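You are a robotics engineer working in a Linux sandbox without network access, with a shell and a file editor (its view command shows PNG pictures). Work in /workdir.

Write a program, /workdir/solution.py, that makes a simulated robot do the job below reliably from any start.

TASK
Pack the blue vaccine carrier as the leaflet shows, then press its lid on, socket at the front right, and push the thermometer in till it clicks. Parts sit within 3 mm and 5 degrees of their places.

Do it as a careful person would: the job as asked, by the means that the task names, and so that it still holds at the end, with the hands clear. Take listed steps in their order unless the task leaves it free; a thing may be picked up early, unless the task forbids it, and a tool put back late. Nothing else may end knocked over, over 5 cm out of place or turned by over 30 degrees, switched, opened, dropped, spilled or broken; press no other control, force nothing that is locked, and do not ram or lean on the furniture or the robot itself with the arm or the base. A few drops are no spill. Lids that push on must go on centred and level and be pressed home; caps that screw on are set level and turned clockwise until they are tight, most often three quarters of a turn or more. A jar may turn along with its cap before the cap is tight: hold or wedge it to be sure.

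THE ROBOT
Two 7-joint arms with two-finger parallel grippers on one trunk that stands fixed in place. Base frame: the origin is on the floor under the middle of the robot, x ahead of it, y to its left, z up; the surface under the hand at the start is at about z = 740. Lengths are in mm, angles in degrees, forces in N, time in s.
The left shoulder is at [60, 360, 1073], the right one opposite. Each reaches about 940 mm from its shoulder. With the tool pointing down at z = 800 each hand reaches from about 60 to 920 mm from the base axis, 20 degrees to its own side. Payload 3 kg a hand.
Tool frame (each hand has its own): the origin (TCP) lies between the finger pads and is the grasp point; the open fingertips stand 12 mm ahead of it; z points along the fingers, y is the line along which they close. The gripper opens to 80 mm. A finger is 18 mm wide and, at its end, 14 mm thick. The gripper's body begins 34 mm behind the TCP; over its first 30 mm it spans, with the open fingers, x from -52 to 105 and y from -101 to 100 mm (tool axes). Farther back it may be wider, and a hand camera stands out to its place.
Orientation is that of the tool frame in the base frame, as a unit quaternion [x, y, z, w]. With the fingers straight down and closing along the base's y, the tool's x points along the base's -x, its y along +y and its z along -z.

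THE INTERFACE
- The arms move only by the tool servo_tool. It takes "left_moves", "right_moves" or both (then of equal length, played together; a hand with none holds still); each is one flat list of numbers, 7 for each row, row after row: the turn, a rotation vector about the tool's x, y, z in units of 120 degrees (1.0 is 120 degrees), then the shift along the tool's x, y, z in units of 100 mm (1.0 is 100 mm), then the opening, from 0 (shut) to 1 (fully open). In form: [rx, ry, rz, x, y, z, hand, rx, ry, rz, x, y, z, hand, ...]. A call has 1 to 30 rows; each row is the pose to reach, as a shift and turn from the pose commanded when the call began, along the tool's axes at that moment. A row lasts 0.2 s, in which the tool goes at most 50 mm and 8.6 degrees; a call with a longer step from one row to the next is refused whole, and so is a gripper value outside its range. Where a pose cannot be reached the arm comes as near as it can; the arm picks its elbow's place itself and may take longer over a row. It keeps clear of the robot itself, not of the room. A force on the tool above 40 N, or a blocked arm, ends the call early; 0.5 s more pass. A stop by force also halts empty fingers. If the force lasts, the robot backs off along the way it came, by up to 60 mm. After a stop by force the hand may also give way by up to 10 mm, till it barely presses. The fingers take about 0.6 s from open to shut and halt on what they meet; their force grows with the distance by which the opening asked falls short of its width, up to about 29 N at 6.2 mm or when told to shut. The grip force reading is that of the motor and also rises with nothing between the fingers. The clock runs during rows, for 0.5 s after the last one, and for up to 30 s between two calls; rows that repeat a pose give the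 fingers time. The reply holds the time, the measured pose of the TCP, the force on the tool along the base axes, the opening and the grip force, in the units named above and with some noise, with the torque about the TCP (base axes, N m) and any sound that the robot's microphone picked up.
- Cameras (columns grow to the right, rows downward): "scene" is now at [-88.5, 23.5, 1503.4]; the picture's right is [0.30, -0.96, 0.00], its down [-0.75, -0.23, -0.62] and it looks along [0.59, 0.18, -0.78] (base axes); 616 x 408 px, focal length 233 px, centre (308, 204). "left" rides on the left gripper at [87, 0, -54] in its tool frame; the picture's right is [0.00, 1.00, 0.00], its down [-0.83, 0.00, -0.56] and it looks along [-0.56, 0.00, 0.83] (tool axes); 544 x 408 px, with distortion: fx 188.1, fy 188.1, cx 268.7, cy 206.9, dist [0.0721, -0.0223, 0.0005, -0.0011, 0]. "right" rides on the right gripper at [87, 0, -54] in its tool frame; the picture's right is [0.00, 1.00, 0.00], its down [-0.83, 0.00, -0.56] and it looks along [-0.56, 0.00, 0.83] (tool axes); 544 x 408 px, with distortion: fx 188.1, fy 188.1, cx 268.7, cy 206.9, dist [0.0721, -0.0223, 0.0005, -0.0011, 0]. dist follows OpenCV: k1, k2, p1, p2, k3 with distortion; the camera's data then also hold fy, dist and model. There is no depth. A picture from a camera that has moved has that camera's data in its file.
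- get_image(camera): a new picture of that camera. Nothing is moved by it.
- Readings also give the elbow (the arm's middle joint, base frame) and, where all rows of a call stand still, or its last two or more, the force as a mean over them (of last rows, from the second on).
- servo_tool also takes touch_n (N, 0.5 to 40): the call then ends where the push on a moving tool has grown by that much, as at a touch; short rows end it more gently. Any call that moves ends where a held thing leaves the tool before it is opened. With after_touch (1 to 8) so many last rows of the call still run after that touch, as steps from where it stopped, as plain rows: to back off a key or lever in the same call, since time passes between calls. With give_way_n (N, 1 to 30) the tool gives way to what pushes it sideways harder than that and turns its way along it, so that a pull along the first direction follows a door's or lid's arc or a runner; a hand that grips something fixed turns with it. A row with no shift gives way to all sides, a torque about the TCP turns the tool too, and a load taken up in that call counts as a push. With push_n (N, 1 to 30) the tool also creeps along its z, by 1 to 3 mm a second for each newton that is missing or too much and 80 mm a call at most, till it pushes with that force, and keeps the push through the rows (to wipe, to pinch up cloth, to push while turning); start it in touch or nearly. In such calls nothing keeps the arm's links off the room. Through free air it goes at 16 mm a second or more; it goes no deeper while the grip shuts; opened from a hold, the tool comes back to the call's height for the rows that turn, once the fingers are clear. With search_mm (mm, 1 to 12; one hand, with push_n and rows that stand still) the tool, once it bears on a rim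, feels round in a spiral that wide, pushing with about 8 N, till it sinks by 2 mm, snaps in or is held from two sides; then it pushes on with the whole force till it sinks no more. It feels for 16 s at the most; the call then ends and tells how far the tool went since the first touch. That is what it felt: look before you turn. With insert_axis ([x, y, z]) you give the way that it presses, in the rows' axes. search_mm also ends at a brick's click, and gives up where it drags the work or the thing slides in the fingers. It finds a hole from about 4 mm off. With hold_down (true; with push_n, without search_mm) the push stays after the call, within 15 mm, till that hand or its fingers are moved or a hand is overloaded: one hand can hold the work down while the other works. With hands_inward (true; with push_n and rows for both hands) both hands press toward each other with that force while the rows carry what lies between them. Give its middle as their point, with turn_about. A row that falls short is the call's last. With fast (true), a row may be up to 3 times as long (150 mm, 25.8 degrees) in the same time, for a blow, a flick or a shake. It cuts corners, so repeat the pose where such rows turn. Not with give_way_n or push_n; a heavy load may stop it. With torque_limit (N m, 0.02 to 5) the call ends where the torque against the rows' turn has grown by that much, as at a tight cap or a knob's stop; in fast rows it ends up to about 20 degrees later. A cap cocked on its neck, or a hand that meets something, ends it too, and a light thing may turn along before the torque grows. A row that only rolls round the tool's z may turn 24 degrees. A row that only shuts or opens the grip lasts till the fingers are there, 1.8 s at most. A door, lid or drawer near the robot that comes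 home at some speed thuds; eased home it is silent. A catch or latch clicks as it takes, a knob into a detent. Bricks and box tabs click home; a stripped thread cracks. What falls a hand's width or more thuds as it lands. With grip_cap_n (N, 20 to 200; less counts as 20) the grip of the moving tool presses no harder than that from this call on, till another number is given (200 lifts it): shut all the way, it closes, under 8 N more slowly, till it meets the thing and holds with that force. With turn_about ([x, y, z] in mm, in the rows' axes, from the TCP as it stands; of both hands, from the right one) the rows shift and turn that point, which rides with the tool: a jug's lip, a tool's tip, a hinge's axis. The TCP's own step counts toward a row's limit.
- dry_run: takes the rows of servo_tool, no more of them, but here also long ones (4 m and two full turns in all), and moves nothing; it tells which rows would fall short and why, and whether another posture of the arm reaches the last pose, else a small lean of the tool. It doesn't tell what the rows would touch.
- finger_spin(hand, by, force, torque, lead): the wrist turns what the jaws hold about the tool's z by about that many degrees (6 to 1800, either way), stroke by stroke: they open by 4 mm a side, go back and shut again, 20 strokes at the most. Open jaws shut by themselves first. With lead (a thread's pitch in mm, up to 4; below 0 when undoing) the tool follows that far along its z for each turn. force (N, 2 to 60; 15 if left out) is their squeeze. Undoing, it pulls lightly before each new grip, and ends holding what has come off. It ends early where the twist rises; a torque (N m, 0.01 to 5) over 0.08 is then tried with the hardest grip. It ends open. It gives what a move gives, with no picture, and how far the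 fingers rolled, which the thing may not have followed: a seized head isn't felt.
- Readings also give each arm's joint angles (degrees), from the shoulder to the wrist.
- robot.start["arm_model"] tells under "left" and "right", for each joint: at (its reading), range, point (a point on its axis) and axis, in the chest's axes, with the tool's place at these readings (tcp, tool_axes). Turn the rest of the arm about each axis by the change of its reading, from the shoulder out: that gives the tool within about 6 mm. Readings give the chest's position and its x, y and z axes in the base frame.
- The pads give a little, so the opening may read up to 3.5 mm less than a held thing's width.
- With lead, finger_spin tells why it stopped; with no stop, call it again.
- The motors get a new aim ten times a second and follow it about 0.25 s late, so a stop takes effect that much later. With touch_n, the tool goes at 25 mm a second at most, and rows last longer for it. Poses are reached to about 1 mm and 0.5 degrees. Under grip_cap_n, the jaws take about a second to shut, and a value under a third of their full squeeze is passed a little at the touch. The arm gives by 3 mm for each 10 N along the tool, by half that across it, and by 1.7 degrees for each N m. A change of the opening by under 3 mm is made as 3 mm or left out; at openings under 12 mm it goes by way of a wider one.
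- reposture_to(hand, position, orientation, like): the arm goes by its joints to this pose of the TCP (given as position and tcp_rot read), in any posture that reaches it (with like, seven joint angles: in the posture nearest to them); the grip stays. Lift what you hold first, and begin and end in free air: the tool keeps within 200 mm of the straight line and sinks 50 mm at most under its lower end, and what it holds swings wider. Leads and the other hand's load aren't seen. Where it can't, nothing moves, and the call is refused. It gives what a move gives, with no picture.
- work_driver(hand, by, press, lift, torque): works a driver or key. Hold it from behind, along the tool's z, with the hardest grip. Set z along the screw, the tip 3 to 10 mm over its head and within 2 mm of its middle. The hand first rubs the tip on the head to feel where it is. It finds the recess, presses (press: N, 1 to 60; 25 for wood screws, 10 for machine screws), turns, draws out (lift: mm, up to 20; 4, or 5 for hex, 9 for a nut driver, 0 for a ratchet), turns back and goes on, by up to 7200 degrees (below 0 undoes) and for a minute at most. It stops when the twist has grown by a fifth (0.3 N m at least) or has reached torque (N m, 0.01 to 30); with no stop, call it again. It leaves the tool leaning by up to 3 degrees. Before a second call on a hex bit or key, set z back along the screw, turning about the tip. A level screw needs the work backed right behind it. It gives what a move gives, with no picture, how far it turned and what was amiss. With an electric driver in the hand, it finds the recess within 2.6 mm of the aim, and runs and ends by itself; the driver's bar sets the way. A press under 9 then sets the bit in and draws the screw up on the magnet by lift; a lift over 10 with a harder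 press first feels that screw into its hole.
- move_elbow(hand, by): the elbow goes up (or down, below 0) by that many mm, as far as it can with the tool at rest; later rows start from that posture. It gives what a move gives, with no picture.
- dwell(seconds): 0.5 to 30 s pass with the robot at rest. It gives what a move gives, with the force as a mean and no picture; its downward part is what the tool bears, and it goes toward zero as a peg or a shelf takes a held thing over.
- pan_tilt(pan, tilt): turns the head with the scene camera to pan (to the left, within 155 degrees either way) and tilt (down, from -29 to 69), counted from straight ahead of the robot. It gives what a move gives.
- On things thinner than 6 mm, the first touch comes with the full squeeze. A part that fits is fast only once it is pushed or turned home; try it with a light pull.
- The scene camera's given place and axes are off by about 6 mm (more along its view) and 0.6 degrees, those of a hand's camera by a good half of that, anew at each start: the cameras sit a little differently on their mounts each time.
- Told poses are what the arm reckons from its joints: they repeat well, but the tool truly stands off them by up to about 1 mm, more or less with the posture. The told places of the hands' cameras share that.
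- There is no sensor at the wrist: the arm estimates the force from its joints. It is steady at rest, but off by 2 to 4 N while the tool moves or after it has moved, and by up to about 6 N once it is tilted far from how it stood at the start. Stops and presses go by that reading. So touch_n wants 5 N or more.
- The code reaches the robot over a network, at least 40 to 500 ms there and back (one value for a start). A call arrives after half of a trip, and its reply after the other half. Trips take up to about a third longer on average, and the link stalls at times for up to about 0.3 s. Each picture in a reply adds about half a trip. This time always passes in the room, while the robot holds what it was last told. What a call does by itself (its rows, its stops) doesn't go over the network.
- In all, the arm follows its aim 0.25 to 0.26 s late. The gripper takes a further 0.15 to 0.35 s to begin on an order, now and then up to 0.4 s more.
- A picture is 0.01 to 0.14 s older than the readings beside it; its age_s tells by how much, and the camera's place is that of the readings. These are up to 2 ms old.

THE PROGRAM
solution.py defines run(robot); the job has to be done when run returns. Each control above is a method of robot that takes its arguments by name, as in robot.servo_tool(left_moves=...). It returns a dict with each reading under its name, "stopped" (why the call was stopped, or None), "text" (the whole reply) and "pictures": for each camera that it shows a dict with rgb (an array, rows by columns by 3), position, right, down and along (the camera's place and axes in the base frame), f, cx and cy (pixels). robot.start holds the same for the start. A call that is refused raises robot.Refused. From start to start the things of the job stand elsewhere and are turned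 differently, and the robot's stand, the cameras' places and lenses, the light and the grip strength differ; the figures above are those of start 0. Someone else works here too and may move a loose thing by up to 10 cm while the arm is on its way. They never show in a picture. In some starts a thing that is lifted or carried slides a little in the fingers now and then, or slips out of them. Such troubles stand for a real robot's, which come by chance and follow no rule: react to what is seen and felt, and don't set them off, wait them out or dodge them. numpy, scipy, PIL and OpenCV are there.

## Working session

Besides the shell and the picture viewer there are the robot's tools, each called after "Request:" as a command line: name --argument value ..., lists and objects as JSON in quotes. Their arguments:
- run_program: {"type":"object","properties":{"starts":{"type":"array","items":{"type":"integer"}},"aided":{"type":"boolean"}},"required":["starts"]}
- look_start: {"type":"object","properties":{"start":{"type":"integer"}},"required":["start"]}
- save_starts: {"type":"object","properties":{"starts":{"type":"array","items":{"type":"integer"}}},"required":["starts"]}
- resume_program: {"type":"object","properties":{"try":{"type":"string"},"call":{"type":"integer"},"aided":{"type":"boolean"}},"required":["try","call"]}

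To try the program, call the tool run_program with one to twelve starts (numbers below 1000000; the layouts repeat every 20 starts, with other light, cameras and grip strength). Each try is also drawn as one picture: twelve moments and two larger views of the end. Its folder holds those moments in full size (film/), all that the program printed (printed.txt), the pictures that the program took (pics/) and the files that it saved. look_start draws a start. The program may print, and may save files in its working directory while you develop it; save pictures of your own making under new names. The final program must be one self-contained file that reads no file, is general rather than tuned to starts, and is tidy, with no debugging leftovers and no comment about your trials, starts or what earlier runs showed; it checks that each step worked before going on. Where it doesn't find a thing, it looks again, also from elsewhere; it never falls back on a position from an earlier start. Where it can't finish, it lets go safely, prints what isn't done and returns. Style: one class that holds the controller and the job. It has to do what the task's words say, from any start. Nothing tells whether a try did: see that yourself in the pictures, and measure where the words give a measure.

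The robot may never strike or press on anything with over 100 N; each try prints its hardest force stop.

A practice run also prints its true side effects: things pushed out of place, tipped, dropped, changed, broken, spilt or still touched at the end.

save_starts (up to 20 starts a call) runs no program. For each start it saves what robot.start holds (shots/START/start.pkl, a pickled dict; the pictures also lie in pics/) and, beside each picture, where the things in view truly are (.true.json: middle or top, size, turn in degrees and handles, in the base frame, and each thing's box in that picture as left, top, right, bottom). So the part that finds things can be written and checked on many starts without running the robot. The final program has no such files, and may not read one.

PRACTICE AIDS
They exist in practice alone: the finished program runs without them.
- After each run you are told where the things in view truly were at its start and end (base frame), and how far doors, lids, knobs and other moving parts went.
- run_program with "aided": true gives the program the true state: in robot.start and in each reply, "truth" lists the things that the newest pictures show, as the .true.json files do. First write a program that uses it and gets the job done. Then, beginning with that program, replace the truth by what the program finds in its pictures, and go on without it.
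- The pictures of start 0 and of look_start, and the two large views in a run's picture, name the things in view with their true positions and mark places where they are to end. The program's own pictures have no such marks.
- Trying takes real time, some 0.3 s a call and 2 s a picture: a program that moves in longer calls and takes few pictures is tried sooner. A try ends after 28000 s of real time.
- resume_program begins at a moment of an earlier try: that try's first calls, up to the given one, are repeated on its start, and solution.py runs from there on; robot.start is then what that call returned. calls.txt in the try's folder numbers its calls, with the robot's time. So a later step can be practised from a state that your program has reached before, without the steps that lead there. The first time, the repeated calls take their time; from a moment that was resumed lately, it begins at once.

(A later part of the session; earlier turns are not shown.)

```bash
cd /workdir; ls; wc -l *.py; cat core0.py
```

```text
__pycache__
aided1.py
aided2.py
cal.pkl
calib.py
core0.py
dev.py
geo.py
mont.py
pics
runs
shots
solution.py
start0
t1.py
t2.py
t3.py
t4.py
tools_show.py
   92 aided1.py
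  110 aided2.py
   31 calib.py
  119 core0.py
   37 dev.py
  108 geo.py
   15 mont.py
  110 solution.py
   10 t1.py
   27 t2.py
   61 t3.py
   15 t4.py
   12 tools_show.py
  747 total
import numpy as np, cv2
from scipy.spatial.transform import Rotation as Rot
TABLE=740.; TRAY=744.
def rot(axis,deg): return Rot.from_euler(axis,deg,degrees=True).as_matrix()
def frame(p=(0,0,0),R=np.eye(3)):
    T=np.eye(4); T[:3,:3]=R; T[:3,3]=p; return T
def upright(p,yaw=0.): return frame(p,rot('z',yaw))
DOWN=np.diag([-1.,1,-1])
def tool(p,yaw=0.,pitch=0.,roll=0.): return frame(p,rot('z',yaw)@rot('y',-pitch)@rot('x',roll)@DOWN)
def raised(T,dz): return frame((0,0,dz))@T
def at_height(T,z): return raised(T,z-T[2,3])
def apply(T,P): return np.asarray(P,float)@T[:3,:3].T+T[:3,3]
inv=np.linalg.inv
def wrap(a): return (a+180)%360-180
def yaw_of(R): return np.degrees(np.arctan2(R[1,0]-R[0,1],R[0,0]+R[1,1]))
def turn_of(R): return Rot.from_matrix(R[:3,:3]).as_rotvec(degrees=True)
def block(x0,x1,y0,y1,z0,z1): return np.array([[x,y,z] for x in(x0,x1) for y in(y0,y1) for z in(z0,z1)],float)
def drum(r,z0,z1,x=0,y=0):
    a=np.radians(np.arange(0,360,22.5)); return np.array([[x+r*np.cos(t),y+r*np.sin(t),z] for t in a for z in(z0,z1)])
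def four(P): return [P@rot('z',a).T for a in (0,90,180,270)]
SOLIDS={'carrier':four(block(80,93,-93,93,0,137))+four(block(90,105,-105,105,0,124))+four(block(50.5,80,50.5,80,0,108)),
 'pack':[block(-13.5,13.5,-49,49,0,68),drum(10,68,86)],
 'rack':[block(-46,46,-46,46,0,25),drum(9,0,82)],
 'vial':[drum(12,0,40),drum(10.7,40,54)],
 'foam':[block(-78.5,78.5,-78.5,78.5,0,14),drum(12,0,32)],
 'lid':[block(-105,105,-105,105,0,32),block(-8,8,-50,50,0,64),drum(11,0,50,-60,-60)],
 'dial':[drum(23,17,29)]}
def lattice(x0,x1,y0,y1,z0,z1,step=6):
    ax=[np.linspace(a,b,int(np.ceil(abs(b-a)/step))+1) for a,b in((x0,x1),(y0,y1),(z0,z1))]
    P=np.stack(np.meshgrid(*ax),-1).reshape(-1,3)
    return P[np.isin(P[:,0],(x0,x1))|np.isin(P[:,1],(y0,y1))|(P[:,2]==z1)]
BODY=np.concatenate([lattice(-19,19,-101,101,-60,-34.5),lattice(-32,32,-103,103,-130,-60,10),lattice(-54,-30,-17,17,-92,-46),lattice(76,118,-22,22,-92,-47),lattice(30,76,-15,15,-100,-65,10),lattice(-50,50,-50,50,-250,-125,14)])
FINGER=np.concatenate([lattice(-9,9,0,14,-6,12,4),lattice(-10.5,10.5,4,26,-34,-6,4)])
def hand_points(width):
    f=FINGER+[0,width/2,0]; return np.concatenate([BODY,f,f*[1,-1,1]])
MAP0=np.array([0,-900.])
def height_map(things,margin):
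    H=np.full((1900,1400),TRAY,np.float32)
    for P in sorted((apply(T,S) for k,T in things for S in SOLIDS[k]),key=lambda P:P[:,2].max()):
        cv2.fillConvexPoly(H,cv2.convexHull(np.round(P[:,:2]-MAP0).astype(np.int32)),float(P[:,2].max()))
    return cv2.dilate(H,cv2.getStructuringElement(cv2.MORPH_ELLIPSE,(2*margin+1,)*2))
def headroom(H,P):
    i=np.clip(np.round(P[:,:2]-MAP0).astype(int),0,(H.shape[1]-1,H.shape[0]-1)); return float((P[:,2]-H[i[:,1],i[:,0]]).min())
# grip height over foot, width, open width, yaw step, pitches
GRIP={'pack':(84,20,44,180),'rack':(82,18,44,15),'vial':(58,21,40,15),'foam':(28,24,50,15),'lid':(56,16,44,180),'dial':(26,46,66,15)}
class Base:
    def __init__(s,robot):
        s.robot=robot; s.state=robot.start
        s.aim={h:s.measured(h) for h in('left','right')}; s.opening={h:80. for h in s.aim}
        s.shoulder={h:np.add(robot.start['arm_model'][h]['point'][0],robot.start['chest position']) for h in s.aim}
    def measured(s,h): return frame(s.state[h+'_position'],Rot.from_quat(s.state[h+'_tcp_rot']).as_matrix())
    def wrist_yaw(s,h,T):
        d=T[:3,3]-s.shoulder[h]; mid=np.degrees(np.arctan2(d[1],d[0]))+(-45 if h=='left' else 45)
        off=wrap(yaw_of(T[:3,:3]@DOWN)-mid); return mid+off,off
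    def strain(s,h,T):
        z=T[:3,2]; P=T[:3,3]-207*z-s.shoulder[h]; u=P-(P@z)*z; d=np.linalg.norm(P-88*u/np.linalg.norm(u)); off=abs(s.wrist_yaw(h,T)[1])
        if not 198<d<702 or off>150: return np.inf
        return max(0,d-670)/10+max(0,228-d)/3+max(0,off-110)/10
    def between(s,h,A,B,step,turn,ease=True):
        ya,yb=s.wrist_yaw(h,A)[0],s.wrist_yaw(h,B)[0]
        sa,sb=turn_of(rot('z',-ya)@A[:3,:3]@DOWN),turn_of(rot('z',-yb)@B[:3,:3]@DOWN)
        n=max(np.linalg.norm(B[:3,3]-A[:3,3])/step,(abs(yb-ya)+np.linalg.norm(sb-sa))/turn,1e-3)
        n=int(np.ceil(n*(1.3 if ease else 1))); t=np.arange(1,n+1)/n
        if ease: t=t-0.3*np.sin(2*np.pi*t)/(2*np.pi)
        return [frame(A[:3,3]+k*(B[:3,3]-A[:3,3]),rot('z',ya+k*(yb-ya))@Rot.from_rotvec(sa+k*(sb-sa),degrees=True).as_matrix()@DOWN) for k in t]
    def rows(s,h,poses):
        back=inv(s.aim[h]); out=[]
        for T in poses:
            D=back@T; out+=[*(turn_of(D)/120),*(D[:3,3]/100),s.opening[h]/80]
        return [float(v) for v in out]
    def play(s,h,poses,**opt):
        while poses:
            n=1
            while n<min(30,len(poses)) and np.linalg.norm(turn_of(inv(s.aim[h])@poses[n]))<160: n+=1
            s.state=s.robot.servo_tool(**{h+'_moves':s.rows(h,poses[:n])},**opt); s.aim[h]=poses[n-1]; poses=poses[n:]
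            M=s.measured(h); off=inv(s.aim[h])@M
            if s.state['stopped'] or np.linalg.norm(off[:3,3])>5 or np.linalg.norm(turn_of(off))>2:
                s.aim[h]=M if np.linalg.norm(turn_of(off))>1 else frame(M[:3,3],s.aim[h][:3,:3]); return False
        return True
    def go(s,h,*stops,step=48,turn=8,**opt):
        poses=[]; A=s.aim[h]
        for B in stops: poses+=s.between(h,A,B,step,turn); A=B
        return s.play(h,poses,**opt)
    def travel(s,h,T,z,**opt):
        A=s.aim[h]; stops=[]
        if A[2,3]<z-1: stops.append(at_height(A,z))
        if T[2,3]<z-1: stops.append(at_height(T,z))
        return s.go(h,*stops,T,**opt)
    def jaws(s,h,w):
        s.opening[h]=w; s.play(h,[s.aim[h]]*3); return s.state[h+'_gripper_width']
    def reachable(s,h,stops):
        poses=[];A=s.aim[h]
        for B in stops: poses+=s.between(h,A,B,400,70,False); A=B
        r=s.robot.dry_run(**{h+'_moves':s.rows(h,poses)}); 
        if 'fall short' in r['text']: print('   dry:',r['text'][:200])
        return 'fall short' not in r['text']
    def plans(s,kind,T,goals,others):
        zg,w,wo,ystep=GRIP[kind]; Hp=height_map(others,5); Hg=height_map(others,2); Pp=hand_points(wo); Pg=hand_points(w+8)
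        n=T[:3,2]; tilt=np.degrees(np.arccos(min(1,n[2]))); grip=apply(T,[0,0,zg]); out=[]; memo={}
        if tilt>10: yaws=np.degrees(np.arctan2(n[1],n[0]))+np.array([0,180])
        else: yaws=yaw_of(T)+np.arange(0,360,ystep)+(90 if kind=='lid' else 0)
        pitches={'vial':[0],'lid':[0],'dial':[0,-10,-20,-30,-41,10,20,30]}.get(kind,[0,-6,-12,-18,-24,-30,8,15])
        for h in s.aim:
            for yaw in yaws:
                for pitch in pitches:
                    pick=tool(grip,yaw,pitch); c=max(s.strain(h,raised(pick,dz)) for dz in(0,50,130))
                    if c==np.inf or headroom(Hp,apply(pick,Pp))<2: continue
                    G=inv(T)@pick; lean=np.degrees(np.arccos(min(1,-G[2,2])))
                    for gi,goal in enumerate(goals):
                        put=goal@G; key=(h,gi//1*0,)+tuple(np.round(put[:3,3]))+tuple(np.round(put[:3,0],2))
                        if key not in memo:
                            c2=max(s.strain(h,raised(put,dz)) for dz in(0,130))
                            memo[key]=(c2,max(0,1.5-headroom(Hg,apply(put,Pg))) if c2<np.inf else 0)
                        c2,drop=memo[key]
                        if c2==np.inf or drop>(30 if kind=='vial' else 16): continue
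                        y0,y1,y2=(s.wrist_yaw(h,X)[0] for X in (s.aim[h],pick,put))
                        cost=c+c2+drop/4+lean/12+abs(y1-y2)/90+(abs(y1)+abs(y2))/240+(0 if (h=='left')==(kind in('pack','lid')) else 3)
                        out.append((cost,h,pick,raised(put,drop),goal,drop))
        return sorted(out,key=lambda p:p[0])
```

```bash
cd /workdir; cat aided2.py; for s in 0 2 3 4 5 6; do echo == $s; grep -E "MOVED|LOST|SLID|NO PLAN|RESULT|dry|reposture" runs/007_start$s/printed.txt | cut -c1-200; done
```

```text
import sys,pickle; sys.path.insert(0,'/workdir')
from core0 import *
NAMES={'insulated carrier':'carrier','ice pack':'pack','vial rack':'rack','vaccine vial':'vial','foam pad':'foam','carrier lid':'lid','dial thermometer':'dial'}
class Aided(Base):
    n=0; known=None
    def pic(s,h,tag):
        r=s.robot.get_image(camera=h); p=dict(r['pictures'][h]); p['truth']=r['truth']; p['tag']=tag; p['hand']=h; p['rgb']=cv2.imencode('.png',p['rgb'])[1]
        if h!='scene': p['tcp']=s.measured(h); p['width']=s.state[h+'_gripper_width']
        s.n+=1; pickle.dump(p,open(f'p{s.n:03d}_{tag}.pkl','wb')); return s.conv(r['truth'])
    def conv(s,truth):
        out=[]
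        for t in truth:
            if t['name'] in NAMES:
                k=NAMES[t['name']]; c=np.array(t['centre']); T=upright(c-[0,0,t['size'][2]/2],t['yaw']+90)
                if k=='carrier': T[2,3]=740
                out.append((k,T,t))
        return out
    def log(s,h,m): print(f"[{s.state['clock']:.0f}] {m}",h,np.round(s.measured(h)[:3,3],1),'w',s.state[h+'_gripper_width'],'F',s.state[h+'_force'],'j',np.round(s.state[h+'_joint angles']).astype(int),(s.state['stopped'] or '')[:110], [l for l in s.state['text'].split('\n') if 'sound' in l or 'click' in l or 'heard' in l])
    def park(s,h):
        y=s.car[1,3]+(420 if h=='left' else -600); T=tool((430,y,1060),-60 if h=='left' else 60,0)
        if np.abs(T-s.aim[h]).max()>1: s.opening[h]=80; s.travel(h,T,1000); s.tidy(h)
    def tidy(s,h):
        j=s.state[h+'_joint angles']
        if abs(j[2])<55: return
        s.go(h,at_height(s.aim[h],max(1060,s.aim[h][2,3]))); T=s.aim[h]; d=T[:3,3]-s.shoulder[h]; az=np.degrees(np.arctan2(d[1],d[0])); sg=1 if h=='right' else -1
        s.log(h,'before reposture')
        try:
            s.state=s.robot.reposture_to(hand=h,position=[float(v) for v in T[:3,3]],orientation=[float(v) for v in Rot.from_matrix(T[:3,:3]).as_quat()],like=[float(v) for v in(sg*az,0,0,j[3],0,j[5],sg*(az-s.wrist_yaw(h,T)[0]))])
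            s.log(h,'after reposture'); print('   err',(s.measured(h)-T)[:3,3].round(1))
        except s.robot.Refused as e: print('REFUSED',e)
    def update(s,seen):
        for k in set(k for k,_,_ in seen):
            new=[x for x in seen if x[0]==k]; old=[x for x in s.known if x[0]==k]; N=4 if k in('pack','vial') else 1
            for x in new:
                if old:
                    d=[np.linalg.norm(o[1][:3,3]-x[1][:3,3]) for o in old]; i=int(np.argmin(d))
                    if d[i]<3: old.pop(i)
            for x in old[:]:
                if len(new)+len(old)>N:
                    fresh=[y for y in new if all(np.linalg.norm(o[1][:3,3]-y[1][:3,3])>=3 for o in s.known if o[0]==k)]
                    i=int(np.argmin([min(np.linalg.norm(o[1][:3,3]-y[1][:3,3]) for y in fresh) for o in old])); old.pop(i)
            s.known=[x for x in s.known if x[0]!=k]+new+old
        s.car=[x for x in s.known if x[0]=='carrier'][0][1]
    def transfer(s,kind,goalf):
      for attempt in range(3):
        inside=lambda T:np.abs(apply(inv(s.car),T[:3,3])[:2]).max()<100
        src=[x for x in s.known if x[0]==kind and not inside(x[1])]
        if not src: print('NO SOURCE',kind); return
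        P=[]
        for x in src:
            if x[2]['tilt']>10: print('TILTED',x[2]); continue
            P+=[p+(x,) for p in s.plans(kind,x[1],goalf(),[(o[0],o[1]) for o in s.known if o is not x and o[2]['tilt']<60])[:4]]
        P.sort(key=lambda p:p[0])
        for cost,h,pick,put,goal,drop,x in P:
            s.park('left' if h=='right' else 'right')
            zc=892+GRIP[kind][0]+(45 if kind=='dial' else 0)
            if s.reachable(h,[at_height(pick,980),pick,at_height(pick,zc),at_height(put,zc),put]): break
        else: print('NO PLAN',kind); return
        print('PLAN',kind,h,'cost %.1f drop %.1f'%(cost,drop),'yaw',round(yaw_of(pick[:3,:3]@DOWN)),round(yaw_of(put[:3,:3]@DOWN)),'pitch',round(np.degrees(np.arcsin(-pick[2,0]))),x[2]['centre'])
        s.opening[h]=80; s.travel(h,raised(pick,70),980); seen=s.pic(h,kind+'_pre'); s.log(h,'pre')
        same=lambda seen:[y for y in seen if y[0]==kind and np.linalg.norm(y[1][:3,3]-x[1][:3,3])<2.5]
        s.update(seen)
        if not same(seen): print('MOVED at pre',x[2],[y[2] for y in seen if y[0]==kind]); s.travel(h,at_height(s.aim[h],1050),0); s.update(s.pic(h,'again')); continue
        s.opening[h]=GRIP[kind][2]; s.go(h,raised(pick,25)); s.go(h,pick,step=6,touch_n=8); seen=s.pic(h,kind+'_at'); s.log(h,'at'); s.update(seen)
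        if not same(seen): print('MOVED at grasp',x[2],[y[2] for y in seen if y[0]==kind]); s.travel(h,at_height(s.aim[h],1050),0); s.update(s.pic(h,'again')); continue
        s.jaws(h,18 if kind=='foam' else 0); s.log(h,'shut'); 
        def inhand(tag):
            seen=s.pic(h,kind+'_'+tag); c=[y for y in seen if y[0]==kind]; M=s.measured(h)
            if not c: print('   NOT SEEN'); return
            y=min(c,key=lambda y:np.linalg.norm(y[1][:3,3]-M[:3,3])); G=inv(M)@y[1]; G0=inv(pick)@x[1]
            print('   inhand',tag,(G[:3,3]-G0[:3,3]).round(1),'tilt',y[2]['tilt'],'yaw',round(float(wrap(yaw_of(G0[:3,:3].T@G[:3,:3]))),1))
            s.known=[o for o in s.known if o is not x and not(o[0]==kind and np.linalg.norm(o[1][:3,3]-x[1][:3,3])<3)]
            s.update([o for o in seen if o is not y]); return G
        ok=s.go(h,at_height(pick,zc),step=30); s.log(h,'lifted'); G=inhand('lift')
        if ok: ok=s.go(h,at_height(put,zc),step=35); s.log(h,'over'); G=inhand('over')
        if not ok or s.state[h+'_gripper_width']<5:
            print('LOST',s.state['stopped'],s.state.get('heard')); s.robot.dwell(seconds=2); s.jaws(h,80); s.travel(h,at_height(s.aim[h],1080),0); seen=s.pic(h,'lost'); s.park(h); seen=s.pic('scene','lost'); print([y[2] for y in seen if y[0]==kind]); s.update(seen); continue
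        if G is not None and np.linalg.norm(G[:3,3]-(inv(pick)@x[1])[:3,3])>2: print('SLID'); put=frame(put[:3,3]+(goal[:3,3]-(put@G)[:3,3])*[1,1,0],put[:3,:3]); s.go(h,at_height(put,zc))
        if kind in('lid','dial'):
            s.go(h,raised(put,-3),step=5,touch_n=8); s.log(h,'touch'); inhand('touch')
            s.play(h,[s.aim[h]]*15,push_n=28); s.log(h,'push'); inhand('pushed')
        else:
            s.go(h,put,step=6,touch_n=7); s.log(h,'down'); inhand('down')
        s.jaws(h,GRIP[kind][1]+10); s.log(h,'open'); s.go(h,at_height(s.aim[h],900 if kind!='lid' and kind!='dial' else 980),step=25); s.opening[h]=80
        s.go(h,tool(s.car[:3,3]*[1,1,0]+[0,0,990 if kind not in('lid','dial') else 1020] if h=='left' else s.car[:3,3]*[1,1,0]+[-20,-30,990 if kind not in('lid','dial') else 1020],yaw_of(put[:3,:3]@DOWN),-15))
        seen=s.pic(h,kind+'_done'); s.update(seen)
        y=min([y for y in seen if y[0]==kind],key=lambda y:np.linalg.norm(y[1][:3,3]-goal[:3,3]))
        s.tidy(h)
        print('RESULT',kind,apply(inv(s.car),y[1][:3,3]).round(1),'tilt',y[2]['tilt'],'yaw',round(wrap(yaw_of(y[1])-yaw_of(s.car))),'carrier',s.car[:2,3],round(yaw_of(s.car)))
        return
    def job(s):
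        s.known=s.conv(s.robot.start['truth']); s.update(s.known)
        def free(kind,places,turns): return lambda:[s.car@upright(p,a+t) for p,a in places for t in turns if all(np.linalg.norm(apply(s.car,p)[:2]-o[1][:2,3])>15 for o in s.known if o[0]==kind)]
        s.go('right',tool((500,-200,1060),0,-14)); s.go('left',tool((500,330,1060),0,-14))
        s.update(s.pic('left','survey')); s.update(s.pic('right','survey'))
        for h in('right','left'):
            s.park('left' if h=='right' else 'right'); c=s.car[:3,3]+[0,0,120]; d=c-s.shoulder[h]; az=np.degrees(np.arctan2(d[1],d[0])); sg=1 if h=='right' else -1
            for dy,el,dist in((-55,15,210),(0,5,170),(0,38,230),(55,15,210),(100,30,210)):
                for extra in range(0,60,5):
                    T=tool((0,0,0),az+sg*dy,el-34); ax=T[:3,:3]@[-.5624,0,.8269]; T[:3,3]=c-ax*dist-T[:3,:3]@[87,0,-54]-extra*3*np.r_[d[:2]/np.linalg.norm(d[:2]),0]
                    if s.strain(h,T)<2: break
                s.go(h,T); s.pic(h,'calib'); s.log(h,'calib')
        for i in range(4): s.transfer('pack',free('pack',[(rot('z',a)@[65.2,0,19],a) for a in(0,90,180,270)],(0,180)))
        s.transfer('rack',free('rack',[((0,0,19),0)],(0,90,180,270)))
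        for i in range(4): s.transfer('vial',free('vial',[((x,y,22),0) for x in(-26,26) for y in(-26,26)],range(0,360,15)))
        s.transfer('foam',free('foam',[((0,0,108),0)],(0,90,180,270)))
        s.transfer('lid',free('lid',[((0,0,124),0)],(0,)))
        s.transfer('dial',free('dial',[((-60,-60,124+34),0)],range(0,360,15)))
        s.park('left'); s.park('right')
def run(robot): Aided(robot).job()
== 0
RESULT pack [  0.5 -65.2  20. ] tilt 0 yaw 90 carrier [468. 102.] 4
RESULT pack [-0.5 65.2 20. ] tilt 0 yaw 90 carrier [468. 102.] 4
RESULT pack [-65.2  -0.5  20. ] tilt 0 yaw 1 carrier [468. 102.] 4
RESULT pack [64.2  0.5 20. ] tilt 0 yaw -179 carrier [468. 102.] 4
MOVED at grasp {'name': 'vial rack', 'centre': [376.0, -109.0, 785.0], 'size': [92.0, 92.0, 82.0], 'yaw': -87.0, 'tilt': 0, 'foot_top_z': [744.0, 826.0]} [{'name': 'vial rack', 'centre': [372.0, -139.
[194] before reposture right [ 447.6   72.3 1060.3] w 80.0 F [-0.1, 2.2, 0.1] j [-88 -20 126 101  25  81  27]  []
[199] after reposture right [ 447.6   71.8 1060. ] w 80.0 F [0.7, 0.7, 1.3] j [ 43  13   2 102  10  77  38]  []
RESULT rack [ 0.1  1.  20. ] tilt 0 yaw 0 carrier [468. 102.] 4
RESULT vial [-25.8 -25.3  25. ] tilt 0 yaw -132 carrier [468. 102.] 4
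RESULT vial [-26.2  26.9  25. ] tilt 0 yaw 129 carrier [468. 102.] 4
RESULT vial [26.  27.3 25. ] tilt 0 yaw 136 carrier [468. 102.] 4
RESULT vial [ 25.3 -25.8  25. ] tilt 0 yaw 150 carrier [468. 102.] 4
RESULT foam [1.00e-01 1.00e+00 1.08e+02] tilt 0 yaw 0 carrier [468. 102.] 4
RESULT lid [  0.   0. 125.] tilt 0 yaw 0 carrier [468. 102.] 4
SLID
RESULT dial [-59.3 -60.  160.5] tilt 0 yaw -75 carrier [468. 102.] 4
== 2
RESULT pack [65.   0.9 20. ] tilt 0 yaw 0 carrier [588. 131.] 1
RESULT pack [-65.    0.1  20. ] tilt 0 yaw 0 carrier [588. 131.] 1
SLID
RESULT pack [  0.9 -65.   20. ] tilt 0 yaw 89 carrier [588. 131.] 1
RESULT pack [ 0.1 65.  20. ] tilt 0 yaw 90 carrier [588. 131.] 1
SLID
RESULT rack [-1.  1. 20.] tilt 0 yaw 0 carrier [588. 131.] 1
SLID
RESULT vial [-26.4 -24.5  25. ] tilt 0 yaw 125 carrier [588. 131.] 1
RESULT vial [-26.5  27.5  25. ] tilt 0 yaw -57 carrier [588. 131.] 1
SLID
RESULT vial [ 25.6 -25.4  25. ] tilt 0 yaw -88 carrier [588. 131.] 1
SLID
[338] before reposture right [ 565.9  101.3 1062.1] w 79.9 F [0.6, 0.9, -0.2] j [-111  -43  132   67   37   96   24]  []
[343] after reposture right [ 567.8  101.6 1060. ] w 79.9 F [-0.8, 0.3, 0.3] j [40 35  0 69 10 88 37]  []
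RESULT vial [25.5 26.6 25. ] tilt 0 yaw 75 carrier [588. 131.] 1
RESULT foam [  0.   1. 108.] tilt 0 yaw -180 carrier [588. 131.] 1
RESULT lid [  0.   0. 125.] tilt 0 yaw 0 carrier [588. 131.] 1
RESULT dial [-60.  -59.  160.5] tilt 0 yaw 0 carrier [588. 131.] 1
== 3
RESULT pack [66.1  0.5 20. ] tilt 0 yaw 0 carrier [691. 187.] 3
RESULT pack [-65.1  -0.6  20. ] tilt 0 yaw 0 carrier [691. 187.] 3
RESULT pack [  0.5 -66.1  20. ] tilt 0 yaw 90 carrier [691. 187.] 3
RESULT pack [-0.6 65.1 20. ] tilt 0 yaw 90 carrier [691. 187.] 3
RESULT rack [ 0.  0. 20.] tilt 0 yaw 0 carrier [691. 187.] 3
RESULT vial [-25.3 -24.7  25. ] tilt 0 yaw 91 carrier [691. 187.] 3
RESULT vial [-25.7  26.4  25. ] tilt 0 yaw -164 carrier [691. 187.] 3
RESULT vial [ 25.7 -25.4  25. ] tilt 0 yaw 0 carrier [691. 187.] 3
NO PLAN vial
RESULT foam [  0.   0. 108.] tilt 0 yaw 0 carrier [691. 187.] 3
RESULT lid [  0.   0. 125.] tilt 0 yaw 0 carrier [691. 187.] 3
RESULT dial [-60.2 -58.9 170.5] tilt 2 yaw 0 carrier [691. 187.] 3
== 4
RESULT pack [65.5  0.8 20. ] tilt 0 yaw 0 carrier [492. 212.] -13
RESULT pack [-0.5 64.5 20. ] tilt 0 yaw 90 carrier [492. 212.] -13
RESULT pack [ -0.4 -64.8  20. ] tilt 0 yaw 90 carrier [492. 212.] -13
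RESULT pack [-66.    1.2  20. ] tilt 0 yaw 0 carrier [492. 212.] -13
RESULT rack [ 0.  0. 20.] tilt 0 yaw 0 carrier [492. 212.] -13
[206] before reposture right [ 471.8  182.1 1061. ] w 79.7 F [0.1, -0.1, 0.2] j [-100  -40  134   72   36   92   33]  []
[211] after reposture right [ 472.4  182.3 1059.7] w 79.7 F [-1.6, 0.7, -1.0] j [50 32  0 73 11 85 46]  []
RESULT vial [-25.9 -25.5  25. ] tilt 0 yaw -176 carrier [492. 212.] -13
RESULT vial [25.9 25.5 25. ] tilt 0 yaw -17 carrier [492. 212.] -13
RESULT vial [ 26.5 -25.7  25. ] tilt 0 yaw -140 carrier [492. 212.] -13
RESULT vial [-25.5  25.9  25. ] tilt 0 yaw 164 carrier [492. 212.] -13
RESULT foam [  1.    0.2 108. ] tilt 0 yaw 91 carrier [492. 212.] -13
RESULT lid [  0.   0. 125.] tilt 0 yaw 0 carrier [493. 212.] -13
RESULT dial [-60.3 -59.1 160.5] tilt 0 yaw 20 carrier [493. 212.] -13
== 5
RESULT pack [-65.   1.  20.] tilt 0 yaw 0 carrier [619.  57.] 0
RESULT pack [65.  1. 20.] tilt 0 yaw 0 carrier [619.  57.] 0
RESULT pack [ 0. 66. 20.] tilt 0 yaw -90 carrier [619.  57.] 0
RESULT pack [  0. -65.  20.] tilt 0 yaw 90 carrier [619.  57.] 0
RESULT rack [ 0.  1. 20.] tilt 0 yaw 0 carrier [619.  57.] 0
RESULT vial [-26. -25.  25.] tilt 0 yaw 119 carrier [619.  57.] 0
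RESULT vial [-26.  26.  25.] tilt 0 yaw 92 carrier [619.  57.] 0
[234] before reposture right [ 598.9   26.7 1060. ] w 79.7 F [-0.5, -1.0, 0.0] j [ -7  40  56  79 -20  84  63]  []
[237] after reposture right [ 599.    27.4 1059.9] w 79.7 F [-0.9, 0.3, -2.8] j [33 28 -1 79 12 83 45]  []
RESULT vial [ 26. -25.  25.] tilt 0 yaw -150 carrier [619.  57.] 0
RESULT vial [26. 27. 25.] tilt 0 yaw 165 carrier [619.  57.] 0
LOST stopped in row 1 (right hand): the held thing left the tool; the commanded pose is now the measured one None
LOST stopped in row 2 (right hand): the held thing left the tool; the commanded pose is now the measured one None
LOST stopped in row 1 (right hand): the held thing left the tool; the commanded pose is now the measured one None
RESULT lid [  0.   0. 125.] tilt 0 yaw 0 carrier [619.  57.] 0
RESULT dial [-59.  -60.  160.5] tilt 1 yaw 0 carrier [619.  57.] 0
== 6
RESULT pack [ -0.1 -65.   20. ] tilt 0 yaw 91 carrier [499.  83.] 1
RESULT pack [-0.8 66.  20. ] tilt 0 yaw 90 carrier [499.  83.] 1
SLID
RESULT pack [-65.    0.1  20. ] tilt 0 yaw 0 carrier [499.  83.] 1
   dry: right hand would fall short: row 3, 4, 5 (row 3: the arm would meet the other arm; short by 24.0 mm and 2.0 degrees; another posture of the arm reaches the last pose)
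   dry: right hand would fall short: row 3, 4, 5 (row 3: the arm would meet the other arm; short by 24.0 mm and 3.0 degrees; another posture of the arm reaches the last pose)
RESULT pack [64.  -0.1 20. ] tilt 0 yaw -180 carrier [499.  83.] 1
SLID
[174] before reposture right [ 478.5   52.7 1060.5] w 79.8 F [-1.1, -0.3, -2.1] j [-91 -24 125  97  25  84  12]  []
[178] after reposture right [ 479.1   53.2 1059.7] w 79.8 F [0.8, 0.2, -0.9] j [42 16  0 97  7 81 25]  []
RESULT rack [-1. -1. 20.] tilt 0 yaw 0 carrier [499.  83.] 1
RESULT vial [-27.5 -27.5  25. ] tilt 0 yaw -52 carrier [499.  83.] 1
RESULT vial [-26.6  24.5  25. ] tilt 0 yaw -90 carrier [499.  83.] 1
RESULT vial [ 24.5 -27.4  25. ] tilt 0 yaw 1 carrier [499.  83.] 1
RESULT vial [25.4 24.6 25. ] tilt 0 yaw -12 carrier [499.  83.] 1
RESULT foam [  0.   0. 108.] tilt 0 yaw -1 carrier [499.  83.] 1
RESULT lid [  0.   0. 125.] tilt 0 yaw 0 carrier [499.  83.] 1
NO PLAN dial
```

```bash
cd /workdir; cat geo.py calib.py mont.py; grep -A3 -B1 -E "SLID" runs/007_start2/printed.txt | cut -c1-170 | head -50
```

```text
import numpy as np, cv2, pickle
from scipy.spatial.transform import Rotation as Rot
from scipy.ndimage import map_coordinates
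class Cam:
    def __init__(s,p,corr=None):
        if isinstance(p,str): p=pickle.load(open(p,'rb'))
        if p['rgb'].ndim<3: p['rgb']=cv2.imdecode(p['rgb'],1)
        s.p=p; s.rgb=p['rgb']; s.f=p['f']; s.c=np.array([p['cx'],p['cy']]); s.d=np.array(p.get('dist',np.zeros(5)))
        R=np.array([p['right'],p['down'],p['along']]).T; u,_,v=np.linalg.svd(R); s.R0=u@v; s.t0=np.array(p['position'])
        s.set(np.zeros(6) if corr is None else corr)
    def set(s,c):
        s.R=s.R0@Rot.from_rotvec(c[3:6],degrees=True).as_matrix(); s.t=s.t0+s.R0@c[:3]; return s
    def proj(s,P):
        q=(np.asarray(P,float)-s.t)@s.R; x=q[...,0]/q[...,2]; y=q[...,1]/q[...,2]; r2=np.minimum(x*x+y*y,3.2); k1,k2,p1,p2,k3=s.d
        k=1+k1*r2+k2*r2*r2+k3*r2**3
        return np.stack([x*k+2*p1*x*y+p2*(r2+2*x*x),y*k+p1*(r2+2*y*y)+2*p2*x*y],-1)*s.f+s.c
    def ray(s,uv):
        uv=np.asarray(uv,float); K=np.array([[s.f,0,s.c[0]],[0,s.f,s.c[1]],[0,0,1]])
        n=cv2.undistortPointsIter(uv.reshape(-1,1,2),K,s.d,None,None,(3,30,1e-9)).reshape(uv.shape)
        return np.concatenate([n,np.ones(n.shape[:-1]+(1,))],-1)@s.R.T
    def on(s,uv,z):
        r=s.ray(uv); return s.t+r*((z-s.t[2])/r[...,2])[...,None]
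def Rz(a): return Rot.from_euler('z',a,degrees=True).as_matrix()
def square(h,z,n=30,f=0.9,hy=None):
    hy=h if hy is None else hy
    t=np.linspace(-f,f,n); o=np.ones(n)
    return np.concatenate([np.c_[h*o,t*hy,z*o],np.c_[-t*h,hy*o,z*o],np.c_[-h*o,-t*hy,z*o],np.c_[t*h,-hy*o,z*o]])
def circle(r,z,n=40,c=(0,0)):
    a=np.linspace(0,2*np.pi,n,endpoint=False); return np.c_[c[0]+r*np.cos(a),c[1]+r*np.sin(a),z+0*a]
def overlay(cam,Ps,sc=3,crop=None,gain=None,rot=True):
    im=cam.rgb[:,:,::-1].astype(np.float32)
    im=(255*(im/ (gain or np.percentile(im,99.5))).clip(0,1)**0.8).astype(np.uint8)
    im=cv2.resize(im,None,fx=sc,fy=sc,interpolation=cv2.INTER_CUBIC)
    cols=[(0,0,255),(0,255,0),(0,255,255),(255,0,255),(255,255,0),(0,128,255)]
    for k,P in enumerate(Ps):
        for u in cam.proj(P):
            if np.all(np.abs(u)<2000): cv2.circle(im,tuple(int(round(x)) for x in ((u+.5)*sc-.5)),1,cols[k%6],-1)
    if crop is not None:
        x0,y0,x1,y1=[max(0,int(v*sc)) for v in crop]; im=im[y0:y1,x0:x1]
    return np.ascontiguousarray(im[::-1,::-1]) if rot else im
def around(cam,P,r):
    u=cam.proj(P); return (u[0]-r,u[1]-r,u[0]+r,u[1]+r)
def tile(ims,cols,out):
    h=max(i.shape[0] for i in ims);w=max(i.shape[1] for i in ims)
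    W=np.zeros((h*((len(ims)+cols-1)//cols),w*cols,3),np.uint8)
    for k,i in enumerate(ims): W[h*(k//cols):h*(k//cols)+i.shape[0],w*(k%cols):w*(k%cols)+i.shape[1]]=i
    cv2.imwrite(out,W)
from scipy.optimize import least_squares
def finger_mask():
    m=np.zeros((408,544),np.uint8)
    L=np.array([[0,0],[0,35],[35,35],[60,80],[165,150],[205,150],[205,110],[195,85],[145,45],[145,35],[272,35],[272,0]])
    R=L.copy(); R[:,0]=544-R[:,0]
    cv2.fillPoly(m,[L,R],1); return m[::-1,::-1].astype(bool)
FM=finger_mask()
def chan(cam,k):
    if not hasattr(cam,'ch'): cam.ch={}
    if k not in cam.ch:
        a=cam.rgb.astype(np.float32); a=cv2.GaussianBlur(a,(0,0),0.6); r,g,b=a[...,0],a[...,1],a[...,2]; s=r+g+b+20
        cam.ch[k]={'gray':np.log(s),'lin':s/300,'blue':(b-r)/s*3,'red':(r-g)/s*3,'yellow':(r+g-2*b)/s*1.5,'r':r/100}[k]
    return cam.ch[k]
def search(cam,P,T,ch,rng,pol=0,thr=0.02):
    u=cam.proj(P); t=cam.proj(P+T*0.5)-u; t/=np.linalg.norm(t,axis=1)[:,None]+1e-9; n=np.c_[t[:,1],-t[:,0]]
    s=np.arange(-rng-1,rng+1.01,0.25)
    prof=0
    for o in (-1.5,-.75,0,.75,1.5):
        q=u[:,None]+s[None,:,None]*n[:,None]+o*t[:,None]
        prof=prof+map_coordinates(chan(cam,ch),[q[...,1],q[...,0]],order=1,mode='nearest')/5
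    g=(prof[:,4:]-prof[:,:-4]); s=s[2:-2]
    g=np.abs(g) if pol==0 else g*pol
    i=np.argmax(g,1); ok=(i>0)&(i<len(s)-1); i=i.clip(1,len(s)-2); k=np.arange(len(i))
    a,b,c=g[k,i-1],g[k,i],g[k,i+1]; d=s[i]+0.25*0.5*(a-c)/np.minimum(a-2*b+c,-1e-9)
    ok&=(b>thr)&(u[:,0]>4)&(u[:,0]<539)&(u[:,1]>4)&(u[:,1]<403)&(((P-cam.t)@cam.R)[:,2]>20)
    ui=np.round(u).astype(int); ok&=~FM[ui[:,1].clip(0,407),ui[:,0].clip(0,543)]
    return u+d[:,None]*n,n,ok
def bundle(cams,model,x0,free,prior,rngs=(6,4,2.5,1.5,1.5),verbose=True):
    # model(x,cam index)-> list of (name,P,T,chan,pol,visible or None); x is a dict
    x=dict(x0)
    corr=lambda x:np.array([x['c%d'%i] for i in range(6)])
    for rng in rngs:
        obs=[]
        for i,c in enumerate(cams):
            c.set(corr(x))
            o=[]
            for nm,P,T,ch,pol,vis in model(x,c):
                q,n,ok=search(c,P,T,ch,rng,pol)
                if vis is not None: ok&=vis
                o.append((q,n,ok,nm))
            obs.append(o)
        def res(v,split=False):
            y=dict(x); y.update(zip(free,v)); r=[];names=[]
            for c,o in zip(cams,obs):
                c.set(corr(y))
                for (nm,P,T,*_),(q,n,ok,_) in zip(model(y,c),o):
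                    r.append(((c.proj(P[ok])-q[ok])*n[ok]).sum(1)); names.append(nm)
            if split: return r,names
            return np.concatenate(r+[[0.3*(y[k]-m)/s for k,(m,s) in prior.items()]])
        sol=least_squares(res,[x[k] for k in free],loss='soft_l1',f_scale=0.3)
        x.update(zip(free,sol.x))
    r,names=res(sol.x,True)
    if verbose:
        print({k:round(float(x[k]),2) for k in free})
        for nm in dict.fromkeys(names):
            e=np.concatenate([a for a,b in zip(r,names) if b==nm]); print('  ',nm,len(e),'med|r| %.2f'%np.median(np.abs(e)) if len(e) else '')
    return x
def sq(h,z,n=24,f=0.85,hy=None):
    P=square(h,z,n,f,hy); T=np.repeat([[0,1,0],[-1,0,0],[0,-1,0],[1,0,0]],n,0).astype(float); return P,T
def ci(r,z,n=40,c=(0,0)):
    a=np.linspace(0,2*np.pi,n,endpoint=False); return circle(r,z,n,c),np.c_[-np.sin(a),np.cos(a),0*a]
from geo import *
def carrier_model(x,cam):
    R=Rz(x['a']); c=np.array([x['x'],x['y'],0]); e=(cam.t0-c)@R; out=[]
    def add(nm,P,T,ch,pol,vis=None): out.append((nm,P@R.T+c,T@R.T,ch,pol,vis))
    def inside(P,h=79,z=872):
        q=P+(e-P)*((z-P[:,2])/(e[2]-P[:,2]))[:,None]; return np.abs(q[:,:2]).max(1)<h
    P,T=sq(105,861); N=np.c_[T[:,1],-T[:,0],T[:,2]]; slope=((P-e)*N).sum(1)/(e[2]-P[:,2])
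    add('A',P,T,'blue',0,slope<0.7)
    P,T=sq(90.1,877); slope=((P-e)*N).sum(1)/(e[2]-P[:,2]); add('B',P,T,'r',0,slope>0.4)
    if x.get('fine'):
        add('C',*sq(82.9,877),'gray',0)
        add('D',*sq(79.9,872.5),'gray',0)
        P,T=sq(49.6,796); add('F',P,T,'gray',0,inside(P))
        P,T=sq(53.4,848,n=80,f=1.35); k=np.abs(P[:,:2]).max(1)>56.4
        add('H',P,T,'gray',0,inside(P)&k)
    return out
def calib(files,c0,a0):
    cams=[Cam(f) for f in files]
    x={'c%d'%i:0. for i in range(6)}; x.update(x=c0[0],y=c0[1],a=a0)
    prior={'c%d'%i:(0,2.5 if i<3 else .3) for i in range(6)}
    fr=['c%d'%i for i in range(6)]+['x','y','a']
    x=bundle(cams,carrier_model,x,fr,prior,rngs=(7,5,3,2,1.5),verbose=False); x['fine']=1
    x=bundle(cams,carrier_model,x,fr,prior,rngs=(1.5,1.5),verbose=False)
    print({k:round(float(v),2) for k,v in x.items()})
    return {k:v for k,v in x.items() if k[0]=='c'}
if __name__=='__main__':
    C={}
    C['R6']=calib([f'runs/004_start6/car{i}.pkl' for i in range(5)],(499,83),1)
    C['L6']=calib([f'runs/003_start6/car{i}.pkl' for i in range(5)],(499,83),1)
    C['L1']=calib([f'runs/003_start1/car{i}.pkl' for i in range(5)],(509,146),-2)
    pickle.dump(C,open('cal.pkl','wb'))
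import sys,cv2,numpy as np,pickle
# usage: mont.py out cols scale rot files...
out,cols,sc,rot=sys.argv[1],int(sys.argv[2]),float(sys.argv[3]),int(sys.argv[4])
ims=[]
for f in sys.argv[5:]:
    dec=lambda a:(a if a.ndim==3 else cv2.imdecode(a,1))
    im=dec(pickle.load(open(f,'rb'))['rgb'])[:,:,::-1] if f.endswith('.pkl') else cv2.imread(f)
    if rot: im=im[::-1,::-1]
    im=cv2.resize(np.ascontiguousarray(im),None,fx=sc,fy=sc,interpolation=cv2.INTER_CUBIC if sc>=1 else cv2.INTER_AREA)
    cv2.putText(im,f.split('/')[-1],(5,15),0,0.5,(0,255,255),1)
    ims.append(im)
h=max(i.shape[0] for i in ims);w=max(i.shape[1] for i in ims)
W=np.zeros((h*((len(ims)+cols-1)//cols),w*cols,3),np.uint8)
for k,i in enumerate(ims): W[h*(k//cols):h*(k//cols)+i.shape[0],w*(k%cols):w*(k%cols)+i.shape[1]]=i
cv2.imwrite(out,W)
   inhand over [-1.5  0.1  1.5] tilt 0 yaw 5.0
SLID
[142] down left [588.8  68.6 879.9] w 19.4 F [-0.6, 3.4, 1.4] j [  0  28  30 115 -20  42 -47] stopped in row 22 (left hand): the force on the tool changed by as much as w
   inhand down [0.  0.1 1.9] tilt 2 yaw 4.2
[144] open left [588.9  67.7 880.2] w 30.4 F [0.6, 0.9, 1.0] j [  0  28  30 115 -20  42 -47]  []
--
   inhand over [-2.  -0.3  1.6] tilt 0 yaw -0.2
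SLID
[206] down right [583.5 131.9 846.5] w 16.7 F [2.0, -2.2, 1.7] j [ 16  52  35  83 -34  55  44]  []
   inhand down [-2.3 -0.6  1.5] tilt 2 yaw -0.1
[209] open right [583.5 131.9 846.5] w 27.7 F [0.5, 0.8, 0.8] j [ 16  52  35  83 -34  55  44]  []
--
   inhand over [-1.  -2.   0.6] tilt 2 yaw -0.3
SLID
[238] down right [558.9 108.3 846.4] w 19.8 F [0.4, 0.6, 0.8] j [ 14  46  35  94 -32  50  60]  []
   inhand down [-1.  -1.4  0.4] tilt 2 yaw -0.3
[240] open right [558.8 108.2 846.3] w 30.8 F [0.3, -0.3, 0.3] j [ 14  46  35  94 -32  50  60]  []
--
   inhand over [-1.5 -0.6  1.6] tilt 2 yaw -0.1
SLID
[299] down right [610.9 107.8 846.5] w 19.8 F [0.0, 1.2, 1.7] j [ 10  55  41  81 -39  58  58]  []
   inhand down [-1.2 -1.3  1.5] tilt 2 yaw -0.1
[301] open right [610.8 107.7 846.5] w 30.8 F [0.1, 1.1, 1.6] j [ 10  55  41  81 -39  58  58]  []
--
   inhand over [-0.5  0.   3.5] tilt 0 yaw 3.0
SLID
[330] down right [610.8 158.9 845.9] w 19.6 F [-0.3, -0.2, 0.9] j [-110  -62  138   68   42   64   24]  []
   inhand down [-1.  -0.3  2.9] tilt 0 yaw 3.0
[332] open right [610.7 159.3 846.8] w 30.6 F [-0.2, -0.3, 0.5] j [-110  -62  138   68   42   64   24]  []
```

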